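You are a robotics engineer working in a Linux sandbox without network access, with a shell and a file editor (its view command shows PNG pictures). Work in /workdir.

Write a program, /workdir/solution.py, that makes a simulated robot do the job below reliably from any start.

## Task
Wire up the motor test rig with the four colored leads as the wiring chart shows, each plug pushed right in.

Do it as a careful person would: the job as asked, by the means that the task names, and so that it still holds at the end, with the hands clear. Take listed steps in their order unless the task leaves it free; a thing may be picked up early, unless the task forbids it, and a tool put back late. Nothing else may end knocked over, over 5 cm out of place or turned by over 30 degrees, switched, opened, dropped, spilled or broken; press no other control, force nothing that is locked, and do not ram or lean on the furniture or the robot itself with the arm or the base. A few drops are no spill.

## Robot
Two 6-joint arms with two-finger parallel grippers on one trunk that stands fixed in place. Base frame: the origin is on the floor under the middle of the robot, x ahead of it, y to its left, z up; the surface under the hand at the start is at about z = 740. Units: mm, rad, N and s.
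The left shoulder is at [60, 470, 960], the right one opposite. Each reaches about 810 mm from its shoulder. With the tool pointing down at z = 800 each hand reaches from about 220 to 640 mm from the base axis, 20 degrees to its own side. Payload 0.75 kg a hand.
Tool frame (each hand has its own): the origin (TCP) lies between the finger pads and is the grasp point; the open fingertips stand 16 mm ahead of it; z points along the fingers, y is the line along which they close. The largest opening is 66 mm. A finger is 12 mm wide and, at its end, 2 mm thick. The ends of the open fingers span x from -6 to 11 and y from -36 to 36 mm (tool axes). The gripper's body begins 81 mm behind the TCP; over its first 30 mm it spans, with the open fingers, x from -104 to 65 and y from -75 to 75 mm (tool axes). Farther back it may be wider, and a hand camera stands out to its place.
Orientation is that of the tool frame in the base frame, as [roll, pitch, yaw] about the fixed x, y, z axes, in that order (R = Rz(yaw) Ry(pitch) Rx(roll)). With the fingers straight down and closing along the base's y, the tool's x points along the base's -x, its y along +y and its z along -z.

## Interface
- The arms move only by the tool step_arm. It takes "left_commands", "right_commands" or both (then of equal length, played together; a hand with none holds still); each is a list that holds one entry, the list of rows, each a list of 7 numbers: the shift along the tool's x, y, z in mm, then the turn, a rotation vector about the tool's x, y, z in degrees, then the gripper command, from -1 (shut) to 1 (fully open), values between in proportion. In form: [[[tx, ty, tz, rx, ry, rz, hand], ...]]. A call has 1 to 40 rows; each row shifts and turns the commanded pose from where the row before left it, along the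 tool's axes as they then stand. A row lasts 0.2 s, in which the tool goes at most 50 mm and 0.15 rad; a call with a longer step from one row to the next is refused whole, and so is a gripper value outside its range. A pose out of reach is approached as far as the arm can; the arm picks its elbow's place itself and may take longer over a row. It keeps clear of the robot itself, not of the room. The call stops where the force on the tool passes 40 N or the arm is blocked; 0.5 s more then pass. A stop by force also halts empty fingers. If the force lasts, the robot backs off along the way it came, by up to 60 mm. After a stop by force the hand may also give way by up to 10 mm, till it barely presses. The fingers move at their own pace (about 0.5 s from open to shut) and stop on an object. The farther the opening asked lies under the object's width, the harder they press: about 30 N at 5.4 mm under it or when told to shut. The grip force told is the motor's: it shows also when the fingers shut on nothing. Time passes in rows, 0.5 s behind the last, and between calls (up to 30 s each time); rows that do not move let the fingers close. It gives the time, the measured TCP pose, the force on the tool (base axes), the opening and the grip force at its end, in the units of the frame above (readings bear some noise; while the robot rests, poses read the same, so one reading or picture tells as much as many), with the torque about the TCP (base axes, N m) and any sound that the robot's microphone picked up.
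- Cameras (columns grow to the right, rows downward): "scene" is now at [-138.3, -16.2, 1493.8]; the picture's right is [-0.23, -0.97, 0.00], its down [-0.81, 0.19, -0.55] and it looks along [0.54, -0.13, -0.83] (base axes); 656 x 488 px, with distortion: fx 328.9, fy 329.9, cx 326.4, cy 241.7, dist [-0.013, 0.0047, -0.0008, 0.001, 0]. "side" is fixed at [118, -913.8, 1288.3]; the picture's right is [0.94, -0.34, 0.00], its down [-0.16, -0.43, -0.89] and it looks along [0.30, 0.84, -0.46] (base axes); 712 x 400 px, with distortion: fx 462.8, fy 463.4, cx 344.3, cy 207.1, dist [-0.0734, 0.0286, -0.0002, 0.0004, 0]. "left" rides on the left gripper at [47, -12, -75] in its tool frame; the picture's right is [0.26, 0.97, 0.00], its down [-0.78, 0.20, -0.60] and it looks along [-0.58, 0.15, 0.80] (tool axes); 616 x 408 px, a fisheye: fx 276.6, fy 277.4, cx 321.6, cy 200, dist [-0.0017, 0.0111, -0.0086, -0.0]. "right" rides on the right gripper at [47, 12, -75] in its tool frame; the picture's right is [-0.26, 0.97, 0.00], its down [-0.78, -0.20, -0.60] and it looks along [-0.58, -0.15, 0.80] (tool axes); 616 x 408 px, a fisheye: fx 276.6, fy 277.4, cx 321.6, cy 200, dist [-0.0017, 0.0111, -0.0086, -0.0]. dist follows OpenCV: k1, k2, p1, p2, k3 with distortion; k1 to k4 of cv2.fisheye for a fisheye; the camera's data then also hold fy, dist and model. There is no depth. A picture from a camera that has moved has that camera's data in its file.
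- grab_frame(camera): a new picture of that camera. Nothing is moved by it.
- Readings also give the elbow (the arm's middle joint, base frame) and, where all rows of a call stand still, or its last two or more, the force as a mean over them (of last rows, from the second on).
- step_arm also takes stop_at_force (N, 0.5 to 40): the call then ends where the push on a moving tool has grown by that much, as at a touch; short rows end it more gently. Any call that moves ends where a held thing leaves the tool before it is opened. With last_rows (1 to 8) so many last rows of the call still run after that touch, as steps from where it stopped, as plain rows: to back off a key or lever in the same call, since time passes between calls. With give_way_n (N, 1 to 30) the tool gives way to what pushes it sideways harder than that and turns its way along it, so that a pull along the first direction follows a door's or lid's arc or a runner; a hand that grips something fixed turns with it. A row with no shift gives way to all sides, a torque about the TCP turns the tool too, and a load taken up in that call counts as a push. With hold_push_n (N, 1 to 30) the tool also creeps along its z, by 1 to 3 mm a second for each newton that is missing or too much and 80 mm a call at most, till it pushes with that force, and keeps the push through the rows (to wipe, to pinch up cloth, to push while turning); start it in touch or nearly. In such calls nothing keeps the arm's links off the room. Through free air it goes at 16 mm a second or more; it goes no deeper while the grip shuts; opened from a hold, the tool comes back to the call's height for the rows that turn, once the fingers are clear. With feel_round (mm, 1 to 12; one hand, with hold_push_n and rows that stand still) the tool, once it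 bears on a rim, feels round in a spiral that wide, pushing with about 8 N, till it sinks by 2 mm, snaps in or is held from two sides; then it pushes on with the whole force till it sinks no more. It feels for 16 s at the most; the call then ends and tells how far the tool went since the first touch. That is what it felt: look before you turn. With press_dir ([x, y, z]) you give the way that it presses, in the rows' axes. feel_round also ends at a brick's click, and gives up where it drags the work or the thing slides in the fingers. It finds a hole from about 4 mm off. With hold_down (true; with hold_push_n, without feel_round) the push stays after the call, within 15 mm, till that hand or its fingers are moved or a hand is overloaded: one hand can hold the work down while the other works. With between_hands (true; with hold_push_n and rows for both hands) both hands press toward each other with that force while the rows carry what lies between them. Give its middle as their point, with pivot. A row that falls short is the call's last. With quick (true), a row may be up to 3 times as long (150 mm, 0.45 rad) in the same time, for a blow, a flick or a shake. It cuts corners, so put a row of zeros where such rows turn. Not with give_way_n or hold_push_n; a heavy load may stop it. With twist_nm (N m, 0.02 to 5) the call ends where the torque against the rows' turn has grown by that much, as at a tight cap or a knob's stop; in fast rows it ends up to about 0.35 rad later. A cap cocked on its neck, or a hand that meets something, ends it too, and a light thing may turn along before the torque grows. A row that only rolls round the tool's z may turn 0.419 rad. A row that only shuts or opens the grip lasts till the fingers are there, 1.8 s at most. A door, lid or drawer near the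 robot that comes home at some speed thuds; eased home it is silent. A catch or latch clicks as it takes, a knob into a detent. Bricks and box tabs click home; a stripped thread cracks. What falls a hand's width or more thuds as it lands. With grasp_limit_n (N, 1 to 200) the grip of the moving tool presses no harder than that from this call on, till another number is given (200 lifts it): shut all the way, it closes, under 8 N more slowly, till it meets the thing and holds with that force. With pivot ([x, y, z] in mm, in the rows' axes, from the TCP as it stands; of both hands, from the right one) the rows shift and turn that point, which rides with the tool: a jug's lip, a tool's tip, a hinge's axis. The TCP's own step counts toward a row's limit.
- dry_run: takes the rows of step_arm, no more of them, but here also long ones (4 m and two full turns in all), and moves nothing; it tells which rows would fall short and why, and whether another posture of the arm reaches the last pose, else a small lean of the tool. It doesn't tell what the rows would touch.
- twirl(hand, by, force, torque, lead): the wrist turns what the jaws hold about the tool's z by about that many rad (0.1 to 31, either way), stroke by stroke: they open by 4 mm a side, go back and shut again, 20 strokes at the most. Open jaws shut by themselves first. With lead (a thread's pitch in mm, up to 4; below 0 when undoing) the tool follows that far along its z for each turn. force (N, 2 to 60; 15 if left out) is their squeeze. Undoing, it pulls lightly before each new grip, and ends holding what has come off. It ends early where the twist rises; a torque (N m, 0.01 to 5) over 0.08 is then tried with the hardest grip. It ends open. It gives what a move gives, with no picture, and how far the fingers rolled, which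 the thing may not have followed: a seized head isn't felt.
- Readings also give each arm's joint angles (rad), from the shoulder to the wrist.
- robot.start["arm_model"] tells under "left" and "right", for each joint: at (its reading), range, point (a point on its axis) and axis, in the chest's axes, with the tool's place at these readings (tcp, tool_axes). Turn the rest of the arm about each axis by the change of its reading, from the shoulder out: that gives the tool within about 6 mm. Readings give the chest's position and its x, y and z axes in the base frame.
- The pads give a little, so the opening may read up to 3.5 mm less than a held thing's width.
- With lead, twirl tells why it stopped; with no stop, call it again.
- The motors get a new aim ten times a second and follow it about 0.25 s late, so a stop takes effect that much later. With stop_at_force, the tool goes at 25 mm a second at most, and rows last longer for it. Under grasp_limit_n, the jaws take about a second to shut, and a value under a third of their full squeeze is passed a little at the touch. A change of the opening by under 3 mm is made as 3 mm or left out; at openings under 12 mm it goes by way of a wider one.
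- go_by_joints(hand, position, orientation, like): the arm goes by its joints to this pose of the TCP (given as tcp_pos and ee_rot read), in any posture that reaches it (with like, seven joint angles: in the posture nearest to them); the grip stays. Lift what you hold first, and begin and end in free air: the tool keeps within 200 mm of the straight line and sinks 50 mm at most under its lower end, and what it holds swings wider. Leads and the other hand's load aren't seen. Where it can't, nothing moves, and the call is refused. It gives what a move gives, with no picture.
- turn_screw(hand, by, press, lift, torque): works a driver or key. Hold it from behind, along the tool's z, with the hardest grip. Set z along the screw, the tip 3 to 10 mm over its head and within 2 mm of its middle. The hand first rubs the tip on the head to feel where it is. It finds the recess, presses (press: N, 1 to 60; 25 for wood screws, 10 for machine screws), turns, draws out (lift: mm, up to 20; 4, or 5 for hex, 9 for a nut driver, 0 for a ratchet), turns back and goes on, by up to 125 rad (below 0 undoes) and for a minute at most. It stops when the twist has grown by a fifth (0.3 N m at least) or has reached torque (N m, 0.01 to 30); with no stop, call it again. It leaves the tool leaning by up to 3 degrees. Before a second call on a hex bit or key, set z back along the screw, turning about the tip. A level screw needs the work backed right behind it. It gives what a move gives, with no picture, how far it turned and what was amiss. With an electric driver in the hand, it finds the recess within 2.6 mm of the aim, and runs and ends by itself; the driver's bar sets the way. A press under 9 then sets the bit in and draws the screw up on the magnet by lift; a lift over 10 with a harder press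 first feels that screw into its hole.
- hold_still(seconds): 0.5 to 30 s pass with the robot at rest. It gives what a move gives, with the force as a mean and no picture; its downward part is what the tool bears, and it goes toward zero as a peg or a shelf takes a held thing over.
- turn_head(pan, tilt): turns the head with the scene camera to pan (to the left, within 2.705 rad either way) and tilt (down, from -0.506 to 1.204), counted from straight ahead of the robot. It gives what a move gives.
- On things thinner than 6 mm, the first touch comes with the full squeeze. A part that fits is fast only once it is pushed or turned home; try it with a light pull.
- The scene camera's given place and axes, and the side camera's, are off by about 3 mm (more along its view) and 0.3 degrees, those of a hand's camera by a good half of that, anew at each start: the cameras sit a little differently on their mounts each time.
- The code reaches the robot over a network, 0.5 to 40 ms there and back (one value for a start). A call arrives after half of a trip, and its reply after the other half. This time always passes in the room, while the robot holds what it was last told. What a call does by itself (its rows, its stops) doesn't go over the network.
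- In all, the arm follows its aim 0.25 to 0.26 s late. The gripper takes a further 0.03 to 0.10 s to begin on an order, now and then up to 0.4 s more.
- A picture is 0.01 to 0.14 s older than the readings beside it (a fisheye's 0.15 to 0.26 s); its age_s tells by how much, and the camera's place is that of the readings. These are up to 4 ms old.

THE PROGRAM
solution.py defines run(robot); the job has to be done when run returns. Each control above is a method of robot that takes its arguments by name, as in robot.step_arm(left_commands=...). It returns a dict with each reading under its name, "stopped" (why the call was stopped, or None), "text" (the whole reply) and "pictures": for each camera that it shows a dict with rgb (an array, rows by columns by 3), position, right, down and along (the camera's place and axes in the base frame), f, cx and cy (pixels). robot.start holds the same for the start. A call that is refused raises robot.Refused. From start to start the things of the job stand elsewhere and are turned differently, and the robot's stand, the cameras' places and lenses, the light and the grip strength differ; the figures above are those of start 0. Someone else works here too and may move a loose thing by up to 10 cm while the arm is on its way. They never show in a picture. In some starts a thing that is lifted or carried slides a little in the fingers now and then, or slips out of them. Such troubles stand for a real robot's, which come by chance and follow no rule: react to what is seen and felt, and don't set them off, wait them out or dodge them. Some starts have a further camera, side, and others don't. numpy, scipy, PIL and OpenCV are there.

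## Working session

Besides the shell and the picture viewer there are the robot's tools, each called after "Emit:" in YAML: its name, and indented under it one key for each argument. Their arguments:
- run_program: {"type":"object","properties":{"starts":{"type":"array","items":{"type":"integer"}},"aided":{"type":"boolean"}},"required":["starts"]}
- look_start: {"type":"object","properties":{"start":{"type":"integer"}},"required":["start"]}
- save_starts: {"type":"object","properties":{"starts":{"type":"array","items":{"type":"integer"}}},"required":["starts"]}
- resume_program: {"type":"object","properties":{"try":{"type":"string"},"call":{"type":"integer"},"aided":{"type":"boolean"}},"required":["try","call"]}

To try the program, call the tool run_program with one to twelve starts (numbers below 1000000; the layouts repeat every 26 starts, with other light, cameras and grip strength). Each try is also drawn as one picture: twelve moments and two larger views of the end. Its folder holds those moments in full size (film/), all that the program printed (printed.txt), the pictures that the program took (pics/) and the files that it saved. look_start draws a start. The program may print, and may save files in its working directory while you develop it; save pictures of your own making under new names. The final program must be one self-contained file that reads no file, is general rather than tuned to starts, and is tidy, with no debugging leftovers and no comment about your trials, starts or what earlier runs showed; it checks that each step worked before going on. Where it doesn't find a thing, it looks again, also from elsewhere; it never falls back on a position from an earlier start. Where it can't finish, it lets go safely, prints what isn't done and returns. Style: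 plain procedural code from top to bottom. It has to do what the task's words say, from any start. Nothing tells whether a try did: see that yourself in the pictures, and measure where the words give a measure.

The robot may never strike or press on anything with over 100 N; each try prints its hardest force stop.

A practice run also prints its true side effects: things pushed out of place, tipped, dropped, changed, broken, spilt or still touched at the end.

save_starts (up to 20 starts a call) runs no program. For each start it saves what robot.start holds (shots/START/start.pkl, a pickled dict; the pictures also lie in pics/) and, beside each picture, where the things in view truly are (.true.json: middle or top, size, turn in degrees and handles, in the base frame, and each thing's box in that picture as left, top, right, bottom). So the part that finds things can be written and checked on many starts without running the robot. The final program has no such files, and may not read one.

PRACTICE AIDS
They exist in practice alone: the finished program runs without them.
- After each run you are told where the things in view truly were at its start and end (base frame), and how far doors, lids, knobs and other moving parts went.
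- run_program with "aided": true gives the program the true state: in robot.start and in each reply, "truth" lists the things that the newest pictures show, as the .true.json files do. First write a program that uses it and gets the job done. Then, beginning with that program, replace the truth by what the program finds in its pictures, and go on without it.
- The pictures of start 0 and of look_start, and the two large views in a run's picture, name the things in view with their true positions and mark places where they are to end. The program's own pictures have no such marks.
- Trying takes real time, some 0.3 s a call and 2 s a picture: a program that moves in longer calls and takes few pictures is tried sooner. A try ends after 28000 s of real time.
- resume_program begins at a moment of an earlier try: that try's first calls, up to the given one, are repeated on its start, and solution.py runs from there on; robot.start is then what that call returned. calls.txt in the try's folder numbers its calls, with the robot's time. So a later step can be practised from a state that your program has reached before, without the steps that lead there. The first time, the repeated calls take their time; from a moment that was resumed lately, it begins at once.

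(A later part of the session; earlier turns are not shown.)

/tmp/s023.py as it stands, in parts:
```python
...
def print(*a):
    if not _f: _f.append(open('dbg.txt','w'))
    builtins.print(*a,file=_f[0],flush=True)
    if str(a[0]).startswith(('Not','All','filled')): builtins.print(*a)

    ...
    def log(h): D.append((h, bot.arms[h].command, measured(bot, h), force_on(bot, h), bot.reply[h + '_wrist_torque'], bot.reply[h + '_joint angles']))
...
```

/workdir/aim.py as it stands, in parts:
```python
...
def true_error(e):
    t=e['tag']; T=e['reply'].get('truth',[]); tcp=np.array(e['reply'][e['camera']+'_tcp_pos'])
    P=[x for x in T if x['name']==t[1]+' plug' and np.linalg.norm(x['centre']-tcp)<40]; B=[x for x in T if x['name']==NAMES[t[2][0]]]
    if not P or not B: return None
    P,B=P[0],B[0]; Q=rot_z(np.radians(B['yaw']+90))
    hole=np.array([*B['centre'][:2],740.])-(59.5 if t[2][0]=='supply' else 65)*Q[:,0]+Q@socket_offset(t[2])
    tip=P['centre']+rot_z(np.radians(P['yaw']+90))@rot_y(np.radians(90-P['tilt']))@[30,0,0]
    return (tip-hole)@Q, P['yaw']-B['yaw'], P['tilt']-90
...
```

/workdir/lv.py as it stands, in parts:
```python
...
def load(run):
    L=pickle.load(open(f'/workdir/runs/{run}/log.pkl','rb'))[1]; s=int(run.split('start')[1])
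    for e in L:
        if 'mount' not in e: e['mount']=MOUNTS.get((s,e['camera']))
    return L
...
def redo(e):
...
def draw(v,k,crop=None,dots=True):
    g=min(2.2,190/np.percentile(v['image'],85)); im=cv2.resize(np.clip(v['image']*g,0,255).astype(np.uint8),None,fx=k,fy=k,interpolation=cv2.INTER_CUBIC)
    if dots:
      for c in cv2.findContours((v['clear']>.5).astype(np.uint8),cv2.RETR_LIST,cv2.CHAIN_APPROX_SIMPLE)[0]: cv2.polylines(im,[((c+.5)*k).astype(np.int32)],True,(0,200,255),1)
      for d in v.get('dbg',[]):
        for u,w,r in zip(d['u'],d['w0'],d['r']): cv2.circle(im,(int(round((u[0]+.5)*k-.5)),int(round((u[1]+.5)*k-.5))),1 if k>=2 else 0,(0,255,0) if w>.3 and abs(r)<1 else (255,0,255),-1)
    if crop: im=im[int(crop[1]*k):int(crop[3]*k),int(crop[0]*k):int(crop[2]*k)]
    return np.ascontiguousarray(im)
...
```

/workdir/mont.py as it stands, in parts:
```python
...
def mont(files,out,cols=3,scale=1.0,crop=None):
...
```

```bash
cd /workdir && cat src/c_see.py
```

```text
# ---------------------------------------------------------------- pictures

def look(bot, camera):
    """A picture taken at rest, with the camera's pose and the part that no finger hides."""
    note(bot, bot.robot.hold_still(seconds=0.5))
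    picture = bot.robot.grab_frame(camera=camera)['pictures'][camera]
    LOG.append(dict(camera=camera, picture=picture, reply={k: v for k, v in bot.reply.items() if k not in ('pictures', 'text')}, tag=TAG[0], mount=bot.arms[camera].camera if camera in HANDS else None))  #D
    return make_view(bot, camera, picture)


def make_view(bot, camera, picture):
    u, _, v = np.linalg.svd(np.array([picture['right'], picture['down'], picture['along']]).T)
    view = dict(picture, R=u @ v, p=np.array(picture['position'], float),
                image=picture['rgb'].astype(np.float32))
    view['clear'] = np.pad(np.ones(np.array(view['image'].shape[:2]) - 6, np.float32), 3)
    if camera in HANDS:
        rows, columns = np.indices(view['clear'].shape)
        view['clear'][np.hypot(columns - view['cx'], rows - view['cy']) > 295] = 0
        view['tool'] = p, R = measured(bot, camera)
        mount = bot.arms[camera].camera
        if mount:
            view['p'], view['R'] = p + R @ mount[0], R @ mount[1]
        for side in (1, -1):
            hide(view, p + finger_points(bot.reply[camera + '_opening'], side) @ R.T)
    return view


def hide(view, points):
    """Leaves out of the picture what a thing with these corners hides."""
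    cv2.fillConvexPoly(view['clear'], cv2.convexHull(np.round(project(view, points)).astype(np.int32)), 0)


def project(view, points):
    x, y, z = np.moveaxis((points - view['p']) @ view['R'], -1, 0)
    k = view['dist']
    if view['model'] == 'fisheye':
        r = np.hypot(x, y) + 1e-9
        angle = np.arctan2(r, z)
        t = np.minimum(angle * angle, 2)
        scale = angle * (1 + t * (k[0] + t * (k[1] + t * (k[2] + t * k[3])))) / r
        u, v = x * scale, y * scale
    else:
        a, b = x / z, y / z
        r = a * a + b * b
        scale = 1 + r * (k[0] + r * (k[1] + r * k[4]))
        u = a * scale + 2 * k[2] * a * b + k[3] * (r + 2 * a * a)
        v = b * scale + k[2] * (r + 2 * b * b) + 2 * k[3] * a * b
    return np.stack([view['f'] * u + view['cx'], view['fy'] * v + view['cy']], -1)


def sample(image, pixels, mode=cv2.INTER_LINEAR):
    pixels = pixels.astype(np.float32)
    return cv2.remap(image, pixels[..., 0], pixels[..., 1], mode, borderMode=cv2.BORDER_REPLICATE)


# An outline is an array with a row for each point on it: the point, the edge's direction,
# the outward direction and the tint of the inside.

def line(a, b, outward, tint, step=4.0):
    a, b = np.array(a, float), np.array(b, float)
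    n = int(np.linalg.norm(b - a) / step) + 1
    return np.hstack([np.linspace(a, b, n), np.tile(np.r_[unit(b - a), outward, tint], (n, 1))])


def ring(middle, radius, tint, n):
    angle = np.arange(n) * 2 * np.pi / n
    outward = np.stack([0 * angle, np.cos(angle), np.sin(angle)], 1)
    return np.hstack([middle + radius * outward, np.cross([1, 0, 0], outward), outward,
                      np.tile(tint, (n, 1))])


def outline_pixels(view, outline, p, R):
    points = outline[:, :3] @ R.T + p
    pixels = project(view, points)
    along = unit(project(view, points + outline[:, 3:6] @ R.T) - pixels)
    normal = np.stack([-along[:, 1], along[:, 0]], 1)
    outward = project(view, points + outline[:, 6:9] @ R.T) - pixels
    return pixels, normal * np.sign(np.sum(normal * outward, 1))[:, None]


def best_shift(view, outline, p, R, shifts, blur, soft, masked=True):
    """The shift with which the outline meets the picture's edges best: score and new place."""
    if blur not in view:
        image = cv2.GaussianBlur(view['image'], (0, 0), blur)
        view[blur] = [cv2.Sobel(image, -1, dx, 1 - dx, scale=blur / 8) for dx in (1, 0)]
    normal = outline_pixels(view, outline, p, R)[1]
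    pixels = project(view, (outline[:, :3] @ R.T + p)[:, None] + shifts)
    a, b = (np.einsum('ijk,ik->ij', sample(slope, pixels), outline[:, 9:]) for slope in view[blur])
    match = -(a * normal[:, :1] + b * normal[:, 1:]) / np.sqrt(a * a + b * b + soft ** 2)
    scores = np.mean(match * sample(view['clear'], pixels) if masked else match, 0)
    return scores.max(), p + shifts[np.argmax(scores)]


def edge_offsets(view, outline, pixels, normal, reach):
    """For each point of the outline, the way to the nearest strong edge and a weight for it."""
    way = np.arange(-reach - 3, reach + 3.01, 0.25)
    strip = sample(view['image'], pixels[:, None] + way[:, None] * normal[:, None], cv2.INTER_CUBIC)
    profile = np.einsum('ijk,ik->ij', strip, outline[:, 9:])
    fall, way = -4 * gaussian_filter1d(profile, 3, axis=1, order=1)[:, 12:-12], way[12:-12]
    rows, last = np.arange(len(fall)), len(way) - 1
    k = np.argmax(fall * np.exp(-0.5 * (way / reach) ** 2), 1)
    for _ in range(4):
        k = np.clip(k, 1, last - 1)
        k = k + np.argmax([fall[rows, k + d] for d in (-1, 0, 1)], 0) - 1
    found = (k > 0) & (k < last)
    k = np.clip(k, 1, last - 1)
    a, b, c = (fall[rows, k + d] for d in (-1, 0, 1))
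    peak = np.clip(0.5 * (a - c) / np.minimum(a - 2 * b + c, -1e-6), -1, 1)
    return way[k] + 0.25 * peak, found * ramp(b, 1, 3)


def fit_outline(view, outline, place, sigma, reaches, masked=True):
    """Moves an outline onto the picture's edges.

    place(x) gives the pose for the free values x, which are expected within sigma of zero.
    Returns the pose and the share of the visible outline that lies on an edge.
    """
    sigma = np.array(sigma, float)
    x = np.zeros(len(sigma))

    def miss(x):
        p, R = place(x)
        return np.sum((project(view, outline[:, :3] @ R.T + p) - goal) * normal, 1)

    for reach in reaches:
        pixels, normal = outline_pixels(view, outline, *place(x))
        offsets, weight = edge_offsets(view, outline, pixels, normal, reach)
        seen = sample(view['clear'], pixels[None])[0] if masked else np.ones(len(pixels))
        goal = pixels + offsets[:, None] * normal
        for _ in range(4):
            r = miss(x)
            slopes = np.stack([(miss(x + d) - r) * 1e3 for d in np.diag(sigma * 1e-3)], 1)
            w = seen * weight / (1 + (4 * r / reach) ** 2) ** 2
            x -= sigma * np.linalg.solve(slopes.T @ (slopes * w[:, None]) + np.eye(len(x)),
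                                         slopes.T @ (w * r) + x / sigma)
    view.setdefault('dbg', []).append(dict(u=pixels, w0=seen * weight, r=miss(x)))  #D
    return (*place(x), np.sum(seen * weight * (np.abs(miss(x)) < 1)) / max(seen.sum(), len(seen) / 3))


def camera_mount(bot, hand, picture):
    """The pose of a hand's camera in the tool's frame, measured on the open fingers."""
    view = make_view(bot, hand, picture)
    tcp, T = view['tool']
    pad = np.array([0, bot.reply[hand + '_opening'] / 2, 0])
    outline = np.vstack([line((a + pad) * side, (b + pad) * side, outward * side, -BRIGHT, 1.2)
                         for a, b, outward in FINGER_EDGES for side in ([1, 1, 1], [1, -1, 1])])
    fits = []
    for depth in (-4, 0, 4):
        shifts = grid(range(-6, 7), range(-6, 7), [depth]) @ view['R'].T
        start = best_shift(view, outline, tcp, T, shifts, 2.0, 6, masked=False)[1]
        fits.append(fit_outline(view, outline, lambda x: (start + T @ x, T), [3, 3, 3], [5, 3, 2, 1.5], masked=False))
    p, _, share = max(fits, key=lambda fit: fit[2])
    print('mount', hand, (view['p'] - p) @ T, round(share, 2))  #D
    return (view['p'] - (p if share > 0.6 else tcp)) @ T, T.T @ view['R']


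# ---------------------------------------------------------------- boxes and sockets

def box_outline(name, with_lid=False):
    box = BOXES[name]
    half, foot, top = box['half'] - 6, box['foot'], box['top']
    parts = [ring((0, y, SOCKET_HEIGHT), radius, tint, 24) for y, radius, tint in box['sockets'].values()]
    parts += [line((0, -half, foot), (0, half, foot), -UP, -np.array([0, 0.6, 0.4])),
              line((0, -half, top), (0, half, top), UP, -BRIGHT)]
    if name == 'supply':   # its display
        parts += [line((0, -10, 76.1), (0, 51, 76.1), -UP, -BRIGHT),
                  line((0, -10, 101.5), (0, 51, 101.5), UP, -BRIGHT),
                  line((0, 54.1, 80), (0, 54.1, 98), (0, 1, 0), -BRIGHT),
                  line((0, -13.7, 80), (0, -13.7, 98), (0, -1, 0), -BRIGHT)]
    if with_lid:
        tint = np.array([0.5, 0, -0.5] if name == 'motor' else [0.4, -0.1, 0.5])
        parts += [line((6, side * box['half'], top), (BOX_DEPTH - 6, side * box['half'], top),
                       (0, side, 0), tint) for side in (1, -1)]
    return np.vstack(parts)


def box_from_above(view, name, known=None):
    """Finds a box in the head camera's picture, near its known pose or on the whole table."""
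    outline = box_outline(name, with_lid=True)
    if known:
        middle, headings = known[0], [heading_of(known[1])]
        shifts = grid(range(-12, 13, 3), range(-12, 13, 3), [0])
    else:
        middle, headings = np.array([520, 0, TABLE]), np.radians(range(-50, 51, 10))
        shifts = grid(range(-180, 181, 4), range(-480, 481, 4), [0])
    found = [(*best_shift(view, outline[::3], middle, rot_z(a), shifts, 1.2, 4), a) for a in headings]
    _, p, heading = max(found, key=lambda f: f[0])
    return fit_outline(view, outline, lambda x: (p + [x[0], x[1], 0], rot_z(heading + x[2])),
                       [10, 10, 0.2], [4, 3, 2, 1.5, 1.5])


def box_from_hand(view, name, p, R):
    """Finds a box's face in a hand camera's picture, near the given pose."""
    outline = box_outline(name)
    shifts = grid(range(-18, 19, 6), range(-24, 25, 2), range(-24, 25, 2)) @ R.T
    p = best_shift(view, outline, p, R, shifts, 2.0, 2)[1]
    middle = SOCKET_HEIGHT * UP

    def place(x):
        Q = rot(x[3:]) @ R
        return p + (R - Q) @ middle + x[:3], Q

    return fit_outline(view, outline, place, [15, 15, 15, 0.06, 0.06, 0.06], [8, 6, 4, 3, 2, 1.5, 1.5])


def socket_from_hand(view, socket, p, R, plug, span):
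    """Finds a socket beyond a plug, within span of p; the box's edges tell its distance."""
    for xs, half in (((-PLUG_FRONT, PLUG_FRONT), PLUG_HALF), ((PLUG_FRONT, PLUG_FRONT + PIN - 1), 1.9)):
        hide(view, plug[0] + grid(xs, (-half, half), (-half, half)) @ plug[1].T)
    _, radius, tint = BOXES[socket[0]]['sockets'][socket[1]]
    disc = np.vstack([ring(np.zeros(3), radius, tint, 48), ring(np.zeros(3), 2.2, -BRIGHT, 20)])
    across = np.arange(-span, span + 0.1, 0.5)
    p = best_shift(view, disc, p, R, grid([0], across, across) @ R.T, 1.0, 4, masked=False)[1]
    top = BOXES[socket[0]]['top'] - SOCKET_HEIGHT
    face = box_outline(socket[0]) - np.r_[socket_offset(socket), np.zeros(9)]
    face = np.vstack([disc, face[np.linalg.norm(face[:, :3], axis=1) > 12],
                      line((0, -12, top), (0, 12, top), UP, -BRIGHT, 1)])
    sight = np.outer(np.arange(-1.5 * span, 1.5 * span + 0.1), unit(p - view['p']))
    p = best_shift(view, face, p, R, sight, 1.5, 3)[1]
    p, R, _ = fit_outline(view, face, lambda x: (p + x[:3], rot(x[3:]) @ R),
                          [4, 4, 4, 0.015, 0.015, 0.015], [5, 4, 3, 2, 1.5, 1.5])
    return p, R, fit_outline(view, disc, lambda x: (p + R[:, 1:] @ x, R), [0.1, 0.1], [1.5])[2]


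# ---------------------------------------------------------------- plugs

def top_view(view, xs, ys, height):
    """The picture laid on a level plane: the places, their colours and which of them are seen."""
    places = np.stack(np.meshgrid(xs, ys, [height], indexing='ij'), -1)[:, :, 0]
    pixels = project(view, places)
    colours = sample(view['image'], pixels, cv2.INTER_CUBIC).clip(0, 255)
    return places, colours, sample(view['clear'], pixels) > 0.5


def colour_maps(colours, seen, step):
    """How much each place looks like each colour of lead, and like the green mat."""
    green = seen & (colours[..., 1] > 1.04 * colours[..., 0]) & (colours[..., 1] > 0.9 * colours[..., 2])
    green &= colours[..., 1] > 50
    mat = np.median(colours[green], 0) if green.sum() > 50 else np.array([130, 165, 140.0])
    r, g, b = np.moveaxis(np.log((colours + 10) / (mat + 10)), -1, 0).astype(np.float32)
    maps = {'red': ramp(r - np.maximum(g, b), 0.3, 1.0) * ramp(g - b, 0.5, 0.25),
            'yellow': ramp(g - b, 0.15, 0.65) * ramp(r - b, 0.3, 0.7),
            'blue': ramp(b - np.maximum(r, g), 0.15, 0.6) * ramp(b - r, 0.35, 0.8)}
    light = np.maximum(np.maximum(r, g), b)
    disc = cv2.getStructuringElement(cv2.MORPH_ELLIPSE, (int(22 / step) | 1,) * 2)
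    dip = cv2.morphologyEx(light, cv2.MORPH_BLACKHAT, disc)
    coloured = np.max(list(maps.values()), 0)
    maps['black'] = ramp(dip, 0.2, 0.7) * ramp(light, -0.3, -0.6) * ramp(coloured, 0.6, 0.2)
    maps['mat'] = (np.hypot(r - g, b - g) < 0.1) & (light > -0.7)
    return {name: (m * seen).astype(np.float32) for name, m in maps.items()}


def plug_kernel(heading, step):
    """A filter for a plug's body with the cable behind it and nothing beside or before it."""
    x, y = np.meshgrid(*[np.arange(-int(44 / step), int(44 / step) + 1) * step] * 2, indexing='ij')
    along = x * np.cos(heading) + y * np.sin(heading)
    aside = np.abs(y * np.cos(heading) - x * np.sin(heading))
    kernel = 0
    for weight, back, front, near, far in ((1, -14, 14, -9, 5.5), (-0.5, -22, 20, 9, 13), (-0.4, 19, 30, -9, 6),
                                           (0.3, -36, -17, -9, 2.5), (-0.2, -40, -22, 5, 9)):
        patch = (ramp(np.minimum(along - back, front - along), -step / 2, step / 2)
                 * ramp(np.minimum(aside - near, far - aside), -step / 2, step / 2))
        kernel = kernel + weight * patch / patch.sum()
    return kernel.astype(np.float32)


def plug_spots(places, likeness, step, count, penalty=0):
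    """The best places for a plug in a colour map: score, place and heading."""
    headings = np.radians(range(-180, 180, 10))
    scores = np.array([cv2.filter2D(likeness, -1, plug_kernel(a, step), borderType=cv2.BORDER_CONSTANT)
                       for a in headings])
    best, spots = scores.max(0) - penalty, []
    for _ in range(count):
        i, j = np.unravel_index(np.argmax(best), best.shape)
        heading = headings[np.argmax(scores[:, i, j])]
        spots.append(SimpleNamespace(score=best[i, j], p=places[i, j], heading=heading))
        local = (places - places[i, j]) @ rot_z(heading)
        best[(np.abs(local[..., 0] + 8) < 38) & (np.abs(local[..., 1]) < 10)] = -9
    return spots


def plug_outline(eye, colour, held=False, with_pin=True):
    """A plug's outline in its own frame, as seen from an eye above it."""
    tint, axes, rounding = TINT[colour], np.eye(3), 1.4
    core = np.array([PLUG_FRONT, 5.3, 5.3]) - rounding

    def edge(axis, signs, start, end):
        corner = core * signs
        out = unit(np.cross(axes[axis], eye - corner))
        out *= np.sign(out @ signs)
        middle = corner + rounding * out
        return line(middle + start * axes[axis], middle + end * axes[axis], out, tint, 0.9)

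    near = 1 if eye[1] > 0 else -1
    low = -1 if abs(eye[1]) > PLUG_HALF else 1
    parts = [edge(0, (0, -near, 1), 1, 12.5), edge(0, (0, near, 1 if held else low), 1, 12.5),
             edge(1, (1, 0, -1 if eye[0] > PLUG_FRONT else 1), -3.3, 3.3)]
    if eye[0] < -PLUG_FRONT:
        parts += [edge(2, (-1, -near, 0), -1, 3), edge(0, (0, near, low), -13, -10)]
    if held:
        parts += [parts[2], edge(1, (-1, 0, -1), 2.5 * near, 3.9 * near)] * 2
    aside, ahead = unit(np.cross(axes[0], eye)), axes[0]
    for out in (aside, -aside):
        parts.append(line(-20 * ahead + 3.3 * out, -25 * ahead + 2.6 * out, out, tint, 1))
    if with_pin:
        hidden = 4 * max(25 - eye[0], 1) / np.hypot(eye[1], eye[2])
        for out in (aside, -aside):
            parts.append(line(min(17 + hidden, 27) * ahead + 1.95 * out, 30 * ahead + 1.95 * out, out, -BRIGHT, 1))
        end = (PLUG_FRONT + PIN - 1.9) * ahead
        onward = unit(np.cross(aside, eye - end))
        onward *= np.sign(onward[0])
        for a in np.linspace(-0.7, 0.7, 7):
            out = onward * np.cos(a) + aside * np.sin(a)
            parts.append([np.r_[end + 1.9 * out, aside * np.cos(a) - onward * np.sin(a), out, -BRIGHT]])
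    return np.vstack(parts)


def plug_on_table(view, colour, expected, span):
    """Finds the loose plug of this colour that best suits the expected one; None if there is none."""
    near, steps = expected.p, np.arange(-span - 40, span + 40, 1.0)
    places, colours, seen = top_view(view, near[0] + steps, near[1] + steps, near[2])
    distance = np.linalg.norm(places - near, axis=-1)
    found = []
    for spot in plug_spots(places, colour_maps(colours, seen, 1.0)[colour], 1.0, 2, 0.3 * distance / span):
        sight = (spot.p - view['p']) / (spot.p - view['p'])[2]
        for heading in (spot.heading, spot.heading + np.pi):
            outline = plug_outline((view['p'] - spot.p) @ rot_z(heading), colour)

            def place(x):
                return spot.p + [x[0], x[1], 0] + x[2] * sight, rot_z(heading + x[3]) @ rot([x[4], x[5], 0])

            p, R, share = fit_outline(view, outline, place, [5, 5, 10, 0.2, 0.05, 0.03], [6, 4, 3, 2, 2, 1.5])
            merit = spot.score + share + 0.1 * np.cos(heading - expected.heading) - 0.1 * (heading != spot.heading)
            if spot.score > 0.45 and share > 0.4:
                found.append(SimpleNamespace(p=p, heading=heading_of(R), merit=merit, share=share))
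    print('   table', colour, ['%s %.0f m%.2f s%.2f' % (f.p, np.degrees(f.heading), f.merit, f.share) for f in found])  #D
    return max(found, key=lambda plug: plug.merit, default=None)


def plug_in_hand(view, colour, held):
    """The held plug's pose in the tool's frame, how well it is seen and by how many pixels its rear has moved."""
    tcp, T = view['tool']
    last, found = tcp + T @ held[0], []
    for pitch in np.radians(range(-20, 13, 4)):
        R = T @ held[1] @ rot_y(pitch)
        outline = plug_outline((view['p'] - last) @ R, colour, held=True, with_pin=False)
        shifts = grid(np.arange(-7, 7.1, 0.5), np.arange(-2, 2.1, 0.5), [0]) @ R.T
        score, p = best_shift(view, outline, last, R, shifts, 1.0, 2, masked=False)
        found.append((score - 0.1 * abs(pitch), p, R, outline))
    _, p, R, outline = max(found, key=lambda f: f[0])
    p, R, share = fit_outline(view, outline, lambda x: (p + R @ x[:3], R @ rot(x[3:])),
                              [2, 2, 1, 0.02, 0.08, 0.015], [6, 4, 3, 2, 2], masked=False)
    rear_moved = np.linalg.norm(project(view, p - PLUG_FRONT * R[:, 0])
                                - project(view, last - PLUG_FRONT * T @ held[1][:, 0]))
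    return ((p - tcp) @ T, T.T @ R), share, rear_moved


def gap_at_socket(view, colour, p, R):
    """How far a plug stands out of the socket at p, and how well it is seen."""
    seat = p - PLUG_FRONT * R[:, 0]
    found = []
    for roll in np.radians(range(-30, 31, 15)):
        Q = R @ rot([roll, 0, 0])
        outline = plug_outline((view['p'] - seat) @ Q, colour, with_pin=False)
        shifts = grid(np.arange(-18, 3, 0.5), [-1, 0, 1], [0]) @ R.T
        found.append((*best_shift(view, outline, seat, Q, shifts, 1.2, 2), Q, outline))
    _, start, Q, outline = max(found, key=lambda f: f[0])
    middle, _, share = fit_outline(view, outline, lambda x: (start + R[:, :2] @ x[:2], Q @ rot([x[2], 0, x[3]])),
                                   [3, 1, 0.1, 0.03], [3, 2, 1.5])
    return (seat - middle) @ R[:, 0], share


# ---------------------------------------------------------------- the chart

def read_chart(view, rig):
    """The two sockets of each colour of lead, or None if the picture doesn't show them."""
    image = view['image']
    behind = project(view, rig.boxes['controller'][0] + [BOX_DEPTH, 0, 130])
    r, g, b = np.moveaxis(np.log(image + 10), -1, 0)
    orange = ((r - b > 0.7) & (r - g > 0.25) & (g - b > 0.15)).astype(np.uint8)
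    orange[int(behind[1]):] = 0
    orange = cv2.morphologyEx(cv2.morphologyEx(orange, cv2.MORPH_CLOSE, np.ones((3, 3))),
                              cv2.MORPH_OPEN, np.ones((5, 5)))
    blocks = [s for s in cv2.connectedComponentsWithStats(orange)[2][1:] if s[2] > 12 and s[3] > 10]
    for left, top, wide, high, _ in sorted(blocks, key=lambda s: abs(s[0] - behind[0])):
        # The wires drop from the terminals, which stand in a row left of the orange block's end.
        first = max(int(left - 3.3 * wide), 0)
        strip = np.log(image[top + int(0.65 * high):top + int(1.7 * high), first:left + wide] + 10)
        r, g, b = np.moveaxis(strip - np.percentile(strip, 70, axis=(0, 1)), -1, 0).astype(np.float32)
        likeness = {'red': r - g - np.abs(g - b), 'blue': b - r, 'yellow': np.minimum(r, g) - b,
                    'black': -np.maximum(np.maximum(r, g), b)}
        ends = []
        for colour, m in likeness.items():
            m = np.minimum(m, cv2.morphologyEx(m, cv2.MORPH_TOPHAT, np.ones((1, int(wide / 5) | 1))))
            upright = cv2.erode(cv2.dilate(m, np.ones((1, 2))), np.ones((int(0.4 * high), 1)), borderValue=0).max(0)
            for _ in range(2):
                column = int(np.argmax(upright))
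                ends.append((column, colour, upright[column]))
                upright[max(column - 3, 0):column + 4] = 0
        ends.sort()
        print('   chart', [(c, n, round(float(s), 2)) for c, n, s in ends])  #D
        wiring = {colour: [s for s, end in zip(SOCKETS, ends) if end[1] == colour] for colour in TINT}
        spacing = np.diff([end[0] for end in ends]) / wide
        in_pairs = np.all(np.abs(spacing[::2] - 0.32) < 0.13) and spacing[3] < min(spacing[1], spacing[5])
        if in_pairs and min(end[2] for end in ends) > 0.12 and all(a[0] != b[0] for a, b in wiring.values()):
            return wiring
    return None
```

```bash
cd /workdir && sed -n 280,305p src/d_job.py; grep -h -B7 "RESULT not" runs/032_start{1,3,5,6}/dbg.txt | cut -c1-220
```

```text
    return ((middle - tcp) @ T * [1, 0, 1], T.T @ rot_z(plug.heading)) if holds_plug(bot, hand) else None


def let_go(bot, hand):
    """Opens the fingers and draws them clear of the plug."""
    p, R = measured(bot, hand)
    set_fingers(bot, hand, OPEN)
    return nudge(bot, hand, p + 15 * UP - 20 * R[:, 2], R, free=False)


def lay_down(bot, rig, move, place):
    p, R = grasp_pose(place, move.tilt, move.backward)
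    done = travel(bot, rig, move.hand, p + 50 * UP, R) and touch_down(bot, move.hand, p, R, 7)
    done = done and nudge(bot, move.hand, measured(bot, move.hand)[0] + 2 * UP, R, free=False)
    return let_go(bot, move.hand) and done


def draw_along(bot, rig, move):
    """Carries the plug along the lane till the lead's other end lies free between the two groups of sockets."""
    middle = rig.boxes['controller'][0][1]
    y = middle + LEAD * np.sign(socket_pose(rig, move.socket)[0][1] - middle)
    for x, tilt in itertools.product(rig.map.lane + np.array([0, 30, 60]), (0.3, 0.15, 0)):
        pose = np.array([x, y, TABLE + 85]), tool_axes(0, tilt)
        if leeway(bot.arms[move.hand], *pose) > 0.1:
            return travel(bot, rig, move.hand, *pose)
    return True
   table red ['[410.5 -48.8 742.6] 17 m2.08 s0.89']
   down [0.5 1.1 0.9] -1.5 [-3.8 -3.   9.1] 3.1
   grip 9.9 32.9 [1.  1.1 2.2] [0.5 0.  1.3] [ 2.9  4.6 -0.7]
   box + [-2.3 -7.4 -5.6] [ 1.7  1.8 -3.5] 0.83
   socket moved [ 5.7 -9.  -1.7] 1.0 tip [-23.4   0.2  35.4] 0.75 2.1 at [-74.9  18.4  -0.9]
   socket moved [2.3 3.5 2.9] 0.49 tip [-23.4   0.2  35.4] 0.72 0.2 at [-23.1  -6.2  -8.3]
   socket moved [-4.9 -2.3 -0.8] 0.12 tip [-23.4   0.2  35.4] 0.72 0.4 at [-7.3  1.5 -0. ]
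RESULT not in True
--
   table blue ['[ 377.9 -159.6  741.3] -21 m2.20 s0.94']
   table blue ['[ 377.6 -158.5  742.3] -21 m2.17 s0.87']
   down [0.1 0.3 1.6] -1.5 [-6.9 -3.7 13.2] 2.3
   grip 9.9 33.1 [ 1.9 -0.6  5.3] [ 1.8 -0.9  3.7] [ 2.7  4.8 -0.8]
   box OUT B [ -3.2 -11.6  -3.7] [ 1.1 -0.6 -4.9] 0.87
   socket moved [ 3.4 -8.3  0. ] 1.0 tip [-25.9   0.1  31.7] 0.69 1.6 at [-72.3  18.7  -0.8]
   socket moved [-1.9  3.8  1.6] 0.26 tip [-25.9   0.1  31.7] 0.72 0.4 at [-19.2  -1.1  -0.3]
RESULT not in True
--
== black 288 [(array([ 406., -268.]), 0, 1.21), (array([ 406., -356.]), 0, 1.15)]
 plan right [ 406.  -268.   745.5] 0 tilt 0.4 False - (array([290. ,   0. , 745.5]), 30) 5.4
   table black ['[ 400.1 -278.7  742.5] -4 m2.16 s1.00', '[ 399.5 -277.8  748.8] 178 m1.50 s0.63']
   table black ['[ 402.  -280.   743.8] -4 m2.11 s0.93', '[ 397.7 -279.2  750.6] 173 m1.33 s0.44']
   table black ['[ 402.8 -279.7  744.5] -4 m2.02 s0.81', '[ 397.8 -278.7  750. ] 176 m1.38 s0.47']
   down [1.1 1.9 0.1] -1.5 [-8.5 -5.2  8.7] 3.1
   grip 0.0 26.5 [ 6.6  6.9 13.8] [ 5.5  5.  13.7] [ 0.5  0.5 -2.1]
RESULT not taken
--
   socket moved [-1.7  0.5 -1.5] 0.89 tip [-28.4  -0.8  33.9] 0.9 0.2 at [-17.2  -1.3   1.9]
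   socket moved [-0.4  0.1 -0.3] 0.95 tip [-28.4  -0.8  33.9] 0.86 1.4 at [-6.7 -0.3  1.8]
     in (0, 1.3) -1.3:0 -0.1:-1 0.1:-3 0.4:-10 [ 0.4  1.6 -0.3] [-5.3 -6.7  1. ] T [-0.2  2.7  1. ] y0 p-2 box[563   3]1
   socket moved [ 1.8 -0.7  1.9] 1.0 tip [-29.4  -0.8  38. ] 0.72 6.6 at [-69.2  12.6  -2. ]
   socket moved [-1.2  1.2 -0.7] 1.0 tip [-29.1  -0.5  34.6] 0.86 7.1 at [-20.4   2.6   4.4]
   socket moved [-0.8 -0.5 -1.4] 0.84 tip [-29.1  -0.5  34.6] 0.88 0.7 at [-7.2  0.2 -1.2]
     in (0, 0) -1.2:3 -0.1:0 1.7:-1 1.8:-5 [ 1.8 -0.2 -2.3] [-5.2 -6.5  1. ] T [ 0.7  0.1 -1.6] y-1 p-3 box[563   3]1
RESULT not in True
--
   table red ['[425.7 -16.8 751.1] 6 m2.05 s0.73', '[436.  -14.2 746.5] -170 m1.53 s0.51']
   down [ 0.6 -1.  -4.3] -9.0 [-6.  10.5  7.7] 1.8
   grip 10.0 32.7 [ 1.3 -3.6 -0.4] [ 0.7 -2.6  3.9] [ 3.9 -7.2 -0.3]
   box IN+ [  3.5 -19.1   7.4] [ 0.7 -1.7 -1.5] 0.84
   socket moved [-10.4  -8.4  -1.1] 0.59 tip [-32.6   0.7  37.2] 0.79 14.8 at [-54.1   0.1  -1.8]
   socket moved [ 1.2  1.6 -1.2] 1.0 tip [-32.1   0.3  27.6] 0.93 16.7 at [-26.4  -3.3   8.1]
   socket moved [ 1.2 -0.1  0.5] 0.18 tip [-32.1   0.3  27.6] 0.88 0.9 at [-8.8 -0.9 -0.5]
RESULT not in True
--
   table blue ['[419.5 -68.5 746.4] -8 m2.31 s1.00', '[424.1 -69.1 747.5] 170 m1.50 s0.48']
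   table blue ['[418.  -67.7 746.6] -7 m2.16 s0.83']
   down [ 0.3  1.7 -0.1] -4.0 [-7.5 -7.   8.9] 2.3
   grip 10.0 32.4 [2.  0.3 2.5] [ 1.7 -1.4  2.6] [ 0.9  1.6 -0.8]
   box M1 [13.8 -7.1  2.7] [-1.2 -2.9 -0.9] 0.8
   socket moved [-1.3  3.8  3.1] 0.62 tip [-29.   -0.9  40.5] 0.73 15.7 at [-62.1   6.  -10. ]
   socket moved [-3.1  1.6  0.4] 0.37 tip [-29.3  -1.3  43.3] 0.81 4.7 at [-19.1   0.6  -3.4]
RESULT not in True
--
== black 225 [(array([ 332., -174.]), 30, 1.24), (array([ 380., -250.]), 30, 1.23)]
 plan right [ 332.  -174.   745.5] 30 tilt 0.12 False - (array([390. ,  20. , 745.5]), 30) 4.7
   table black ['[ 331.3 -168.   750.5] 33 m1.88 s0.90', '[ 331.9 -167.7  748.9] -147 m1.37 s0.70', '[ 384.6 -242.5  744.9] 33 m1.57 s0.79', '[ 385.8 -240.4  746.6] -145 m1.09 s0.60']
   table black ['[ 331.7 -165.9  745.5] 33 m1.99 s0.92', '[ 330.9 -165.9  749.4] -146 m1.35 s0.57']
   table black ['[ 330.8 -165.6  744.4] 33 m2.17 s0.92', '[ 330.  -165.8  749. ] -148 m1.39 s0.44']
   down [-0.5 -0.8 -0.7] -4.0 [-9.2 -8.9 13.8] 2.2
   grip 9.9 23.2 [1.1 0.7 3.1] [1.6 1.5 3.8] [-0.2 -0.4 -0.7]
RESULT not taken
--
   table blue ['[373.2 -85.6 744.7] 24 m2.25 s0.93', '[376.7 -84.1 746. ] -159 m1.46 s0.43']
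   table blue ['[372.5 -86.1 744.4] 23 m2.14 s0.85']
   down [-0.4  0.2  0.4] -1.5 [-1.  -0.1  5.6] 2.4
   grip 9.9 22.7 [-0.7  0.1  2.6] [-0.3 -0.1  2.2] [ 2.8  3.9 -1. ]
   box OUT B [-7.9  9.3  7.9] [-2.6 -0.8 -0.8] 0.62
   socket moved [-0.5  3.2 -5.6] 1.0 tip [-28.   -0.3  31.6] 0.71 3.3 at [-70.4   5.    5.2]
   socket moved [-3.9 -0.1 -0.2] 0.25 tip [-28.   -0.3  31.6] 0.83 0.2 at [-19.6  -0.4  -0.6]
RESULT not in True
--
   table yellow ['[422.2  56.5 752.2] -0 m2.32 s1.00', '[430.   56.3 750.9] 178 m1.50 s0.49']
   table yellow ['[421.1  57.1 750.1] -0 m2.36 s0.99']
   table yellow ['[421.5  57.7 748.3] -0 m2.30 s0.96', '[424.4  57.7 747.8] -179 m1.47 s0.43']
   down [ 0.5  0.9 -1.3] -4.0 [1.4 6.6 9. ] 2.2
   grip 9.9 26.9 [ 0.   0.7 -1.1] [-0.5 -0.2  0.2] [ 5.6 12.4 -0.6]
   box M2 [6.2 7.9 1. ] [ 0.2 -2.3  0.1] 0.9
   socket moved [11.5  2.3  1. ] 0.38 tip [-27.2  -0.6  31.1] 0.8 5.1 at [-72.9   7.9   2.2]
RESULT not in True
```

```bash
cd /workdir && cat lv.py aim.py ins.py; for s in 0 1 2 3 4 5 6 7 9 13 19 21; do echo "S$s"; grep -E "socket moved|strained|RESULT" runs/032_start$s/dbg.txt | awk '{ if ($1=="socket") {match($0,/\] [0-9.]+ tip/); printf "%s ", substr($0,RSTART+2,RLENGTH-6)} else print $0 }'; done
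```

```text
"log viewer: python lv.py RUN idx,idx.. [zoom]  (re-runs the vision of each logged look and draws it)"
import sys,glob,builtins
exec(''.join(open('/workdir/src/'+f).read() for f in('a_base.py','b_arm.py','c_see.py','d_job.py')))
from mont import mont
MOUNTS=pickle.load(open('/workdir/mounts.pkl','rb'))
def load(run):
    L=pickle.load(open(f'/workdir/runs/{run}/log.pkl','rb'))[1]; s=int(run.split('start')[1])
    for e in L:
        if 'mount' not in e: e['mount']=MOUNTS.get((s,e['camera']))
    return L
def view_of(e): return make_view(SimpleNamespace(reply=e['reply'],arms={e['camera']:SimpleNamespace(camera=e['mount'])}),e['camera'],e['picture'])
def redo(e):
    v=view_of(e); t=e['tag']; o=None
    if t[0] in('hover','near'): o=plug_on_table(v,t[1],t[2],50 if t[0]=='hover' else 20)
    if t[0]=='held': o=plug_in_hand(v,t[1],t[2])
    if t[0]=='box': o=box_from_hand(v,t[1][0],*t[2])
    if t[0] in('socket','home'): h=plug_in_hand(v,t[1],t[5]); tcp,T=v['tool']; o=h,socket_from_hand(v,t[2],t[3],t[4],(tcp+T@h[0][0],T@h[0][1]),t[6] if len(t)>6 else 6)
    if t[0]=='again': o=socket_from_hand(v,t[2],t[3],t[4],t[5],8)
    if t[0]=='check':
        p,Q,s=box_from_hand(v,t[2][0],*t[3]); o=gap_at_socket(v,t[1],p+Q@socket_offset(t[2]),Q)
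    return v,o
def draw(v,k,crop=None,dots=True):
    g=min(2.2,190/np.percentile(v['image'],85)); im=cv2.resize(np.clip(v['image']*g,0,255).astype(np.uint8),None,fx=k,fy=k,interpolation=cv2.INTER_CUBIC)
    if dots:
      for c in cv2.findContours((v['clear']>.5).astype(np.uint8),cv2.RETR_LIST,cv2.CHAIN_APPROX_SIMPLE)[0]: cv2.polylines(im,[((c+.5)*k).astype(np.int32)],True,(0,200,255),1)
      for d in v.get('dbg',[]):
        for u,w,r in zip(d['u'],d['w0'],d['r']): cv2.circle(im,(int(round((u[0]+.5)*k-.5)),int(round((u[1]+.5)*k-.5))),1 if k>=2 else 0,(0,255,0) if w>.3 and abs(r)<1 else (255,0,255),-1)
    if crop: im=im[int(crop[1]*k):int(crop[3]*k),int(crop[0]*k):int(crop[2]*k)]
    return np.ascontiguousarray(im)
if __name__=='__main__':
    L=load(sys.argv[1])
    if len(sys.argv)==2: print(' '.join(f"{i}:{e['tag'][0]}" for i,e in enumerate(L))); sys.exit()
    mode=sys.argv[3] if len(sys.argv)>3 else 'f'; ims=[]
    for i in eval('list(np.r_['+sys.argv[2]+'])'):
        e=L[i]; v,o=redo(e); x=305 if e['camera']=='left' else 325
        if mode[0]=='f': im=draw(v,1,None,mode[-1]!='n')
        elif mode[0]=='s': im=draw(v,2,(130,190,530,400),mode[-1]!='n')
        elif mode[0]=='m': im=draw(v,2,(200,20,440,260),mode[-1]!='n')
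        else: im=draw(v,3,(x-50,70,x+50,240),mode[-1]!='n')
        sh=' %.2f %.2f'%(o[0][1],o[1][2]) if e['tag'][0] in('socket','home') else ' %.2f'%o[-1] if e['tag'][0] in('held','box','check') else ''
        cv2.putText(im,f"{i} {e['tag'][0]}"+sh,(3,14),0,.5,(255,255,0),1); ims.append(im)
    mont(ims,'/workdir/v/a.png',min(len(ims),dict(f=3,m=4,z=6,s=2)[mode[0]]))
"aim accuracy against truth: python aim.py RUN.."
from lv import *
NAMES={'supply':'bench supply','controller':'speed controller','motor':'motor stand'}
def true_error(e):
    t=e['tag']; T=e['reply'].get('truth',[]); tcp=np.array(e['reply'][e['camera']+'_tcp_pos'])
    P=[x for x in T if x['name']==t[1]+' plug' and np.linalg.norm(x['centre']-tcp)<40]; B=[x for x in T if x['name']==NAMES[t[2][0]]]
    if not P or not B: return None
    P,B=P[0],B[0]; Q=rot_z(np.radians(B['yaw']+90))
    hole=np.array([*B['centre'][:2],740.])-(59.5 if t[2][0]=='supply' else 65)*Q[:,0]+Q@socket_offset(t[2])
    tip=P['centre']+rot_z(np.radians(P['yaw']+90))@rot_y(np.radians(90-P['tilt']))@[30,0,0]
    return (tip-hole)@Q, P['yaw']-B['yaw'], P['tilt']-90
def looks(runs):
    for r in runs:
        for f in sorted(glob.glob(f'runs/{r}*/log.pkl')):
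            L=load(f[5:-8]); n=0
            for i,e in enumerate(L):
                n=n+1 if e['tag'][0]=='socket' else 0
                if n: yield f[5:-8],i,n,e
if __name__=='__main__':
    N=int(sys.argv[1])
    for f,i,n,e in looks(sys.argv[2:]):
        if n!=N: continue
        te=true_error(e); t=e['tag']; v=view_of(e)
        if te is None: continue
        tcp,T=v['tool']; h,s1,_=plug_in_hand(v,t[1],t[5]); p,Q,s2=socket_from_hand(v,t[2],t[3],t[4],(tcp+T@h[0],T@h[1]),t[6])
        tip=tcp+T@(h[0]+h[1]@PIN_TIP); o=np.degrees(rotvec(Q.T@T@h[1]))
        print(f[4:],i,t[1][:3],t[2][1],'est-true',(tip-p)@Q-te[0],'yaw %.1f pitch %.1f'%(o[2]-te[1],-o[1]-te[2]),'%.2f %.2f'%(s1,s2),'chg',h[0]-t[5][0],'%.0f'%-np.degrees(rotvec(t[5][1].T@h[1]))[1])
"summary of insertions: python ins.py RUN"
import re,glob,sys
for f in sorted(glob.glob(f'runs/{sys.argv[1]}*/dbg.txt')):
    L=open(f).read().split('\n'); sock=None
    for i,l in enumerate(L):
        if l.startswith('   box'): sock=l[7:].split('[')[0].strip()
        if l.startswith('     in'):
            tr=re.findall(r'(-?[\d.]+):(-?\d+)',l); t=re.search(r'T (.*) box',l)
            seq=[];j=i+1
            while j<len(L) and L[j].startswith(('     enter','     push','   !','   down','   hold','   kind')):
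                m=re.match(r' +(enter|push) (\d+) \[ *(-?[\d.]+)',L[j])
                if m: seq.append(m[2]+':%.0f'%float(m[3]))
                if 'snap' in L[j]: seq.append('SNAP')
                if 'hold' in L[j]: seq.append('H')
                if 'kind' in L[j]: seq.append('K'+L[j].split()[1]+L[j].split()[-1][0])
                j+=1
            print(f[14:-8],sock,t and re.sub(' +',' ',t[1]),'%s:%s'%tr[-1],' '.join(seq))
        if l.startswith('RESULT') and not l.startswith(('RESULT in','RESULT relay')): print('   ',l)
S0
1.0 0.88 0.91 1.0 0.8 0.83 0.99 0.83 0.9 RESULT in OUT B
0.99 0.84 0.81 RESULT doubt M1
RESULT in M1
0.9 0.83 0.79 RESULT doubt M2
S1
1.0 1.0 0.99 RESULT in IN+
1.0 0.49 0.12 RESULT not in True
1.0 1.0 1.0 RESULT in +
1.0 0.26 RESULT not in True
RESULT not taken
1.0 0.79 0.91 RESULT doubt OUT B
S2
1.0 0.84 0.94 RESULT in OUT B
0.98 0.92 0.91 RESULT in M1
1.0 1.0 0.98 RESULT in IN+
0.98 1.0 1.0 0.98 1.0 1.0 1.0 1.0 0.99 1.0 0.97 1.0 RESULT not in True
S3
0.96 0.85 0.94 1.0 0.87 0.98 1.0 0.89 0.95 1.0 1.0 0.84 RESULT not in True
0.59 1.0 0.18 RESULT not in True
1.0 0.9 0.93 1.0 0.91 0.85 1.0 0.84 0.75 RESULT in OUT B
0.62 0.37 RESULT not in True
S4
1.0 0.94 0.87 RESULT in M1
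1.0 0.9 0.85 RESULT in OUT B
1.0 1.0 1.0 1.0 1.0 1.0 1.0 1.0 0.96 RESULT in IN+
1.0 1.0 1.0 RESULT in +
S5
1.0 1.0 0.97 1.0 1.0 0.99 1.0 1.0 0.99 RESULT in IN+
1.0 0.99 1.0 1.0 1.0 1.0 RESULT in +
RESULT not taken
1.0 0.25 RESULT not in True
RESULT relay
1.0 1.0 1.0 RESULT in -
S6
1.0 0.85 0.87 1.0 0.82 0.8 RESULT in OUT B
0.82 0.79 0.88 RESULT in M1
0.38 RESULT not in True
RESULT relay
RESULT relay
S7
1.0 1.0 1.0 1.0 1.0 0.88 1.0 0.97 0.99 RESULT in OUT B
0.96 1.0 0.98 0.94 0.98 0.96 0.86 1.0 1.0 0.88 1.0 0.98 RESULT not in True
0.93 0.97 0.97 0.91 1.0 0.89 0.94 1.0 0.99 0.87 0.85 1.0 RESULT not in True
S9
0.95 0.79 0.92 RESULT in OUT B
0.9    strained
RESULT not in True
0.93    strained
RESULT not in True
1.0 0.99 1.0 RESULT in IN+
1.0 1.0 1.0 RESULT doubt +
S13
1.0 1.0 0.99 1.0 1.0 1.0 1.0 1.0 1.0 RESULT doubt IN+
RESULT in IN+
0.99 1.0 1.0 1.0    strained
RESULT not in True
1.0    strained
RESULT not in True
S19
0.72    strained
RESULT not in True
1.0 1.0 0.98 RESULT in IN+
1.0 1.0 1.0 1.0 1.0 1.0 1.0 1.0 1.0 RESULT in +
0.81    strained
RESULT not in True
1.0    strained
RESULT not in True
S21
RESULT not taken
0.86 0.77 0.86 1.0 0.81 0.77 RESULT in M1
0.46 0.76 0.88 0.99 0.79 0.93 RESULT doubt OUT B
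0.92 0.76 0.09 RESULT not in True
1.0 0.91 0.71 RESULT not in True
```

```bash
cd /workdir && cat > fails.py <<'E'
from lv import *
from aim import true_error
ims=[]
for f in sorted(glob.glob(f'runs/{sys.argv[1]}*/log.pkl')):
    L=load(f[5:-8])
    for i,e in enumerate(L):
        if e['tag'][0]!='socket': continue
        v,o=redo(e)
        if o[1][2]<0.65 or o[0][1]<0.45:
            te=true_error(e)
            print(f[5:-8],i,e['tag'][1],e['tag'][2],e['tag'][6],'%.2f %.2f'%(o[0][1],o[1][2]),te)
            im=draw(v,2,(200,20,440,240),len(sys.argv)<3); cv2.putText(im,f"{f[14:-8]}/{i} %.2f"%o[1][2],(3,14),0,.5,(255,255,0),1); ims.append(im)
mont(ims,'/workdir/v/a.png',4)
E
python fails.py 032
```

```text
032_start1 15 red ('supply', '+') 6 0.72 0.49 (array([-19. ,  -6.4,  -8. ]), 1.0, 2)
032_start1 16 red ('supply', '+') 3 0.72 0.08 (array([-2.2,  0.9,  0. ]), 1.0, 2)
032_start1 32 blue ('controller', 'OUT B') 6 0.72 0.26 (array([-16.9,  -6. ,  -2. ]), 0.0, 2)
032_start21 21 blue ('controller', 'OUT B') 14 0.85 0.46 (array([-66. ,  -0.2,  -7. ]), -1.0, 2)
032_start21 38 blue ('controller', 'OUT B') 3 0.73 0.09 (array([-20.1,  -2. ,   3.7]), -1.0, 13)
032_start21 46 blue ('controller', 'OUT B') 3 0.28 0.71 (array([-13.4,   4.4,   2.3]), -1.0, -13)
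032_start3 22 red ('controller', 'IN+') 14 0.79 0.59 (array([-60.1,  -1.3,   6.2]), 2.0, 8)
032_start3 24 red ('controller', 'IN+') 3 0.88 0.18 (array([-13.1,  -8.6,  -0.1]), -1.0, -6)
032_start3 45 blue ('motor', 'M1') 14 0.73 0.62 (array([-64.4,   8.2,  -3.4]), 0.0, 3)
032_start3 46 blue ('motor', 'M1') 6 0.81 0.37 (array([-24.6,  -0.3,   4.3]), -1.0, 14)
032_start5 37 blue ('controller', 'OUT B') 6 0.83 0.25 (array([-19.7,   3. ,   1.6]), -3.0, 3)
032_start6 26 yellow ('motor', 'M2') 14 0.80 0.38 (array([-65.4,   4.4,  -2.9]), 0.0, 4)
```

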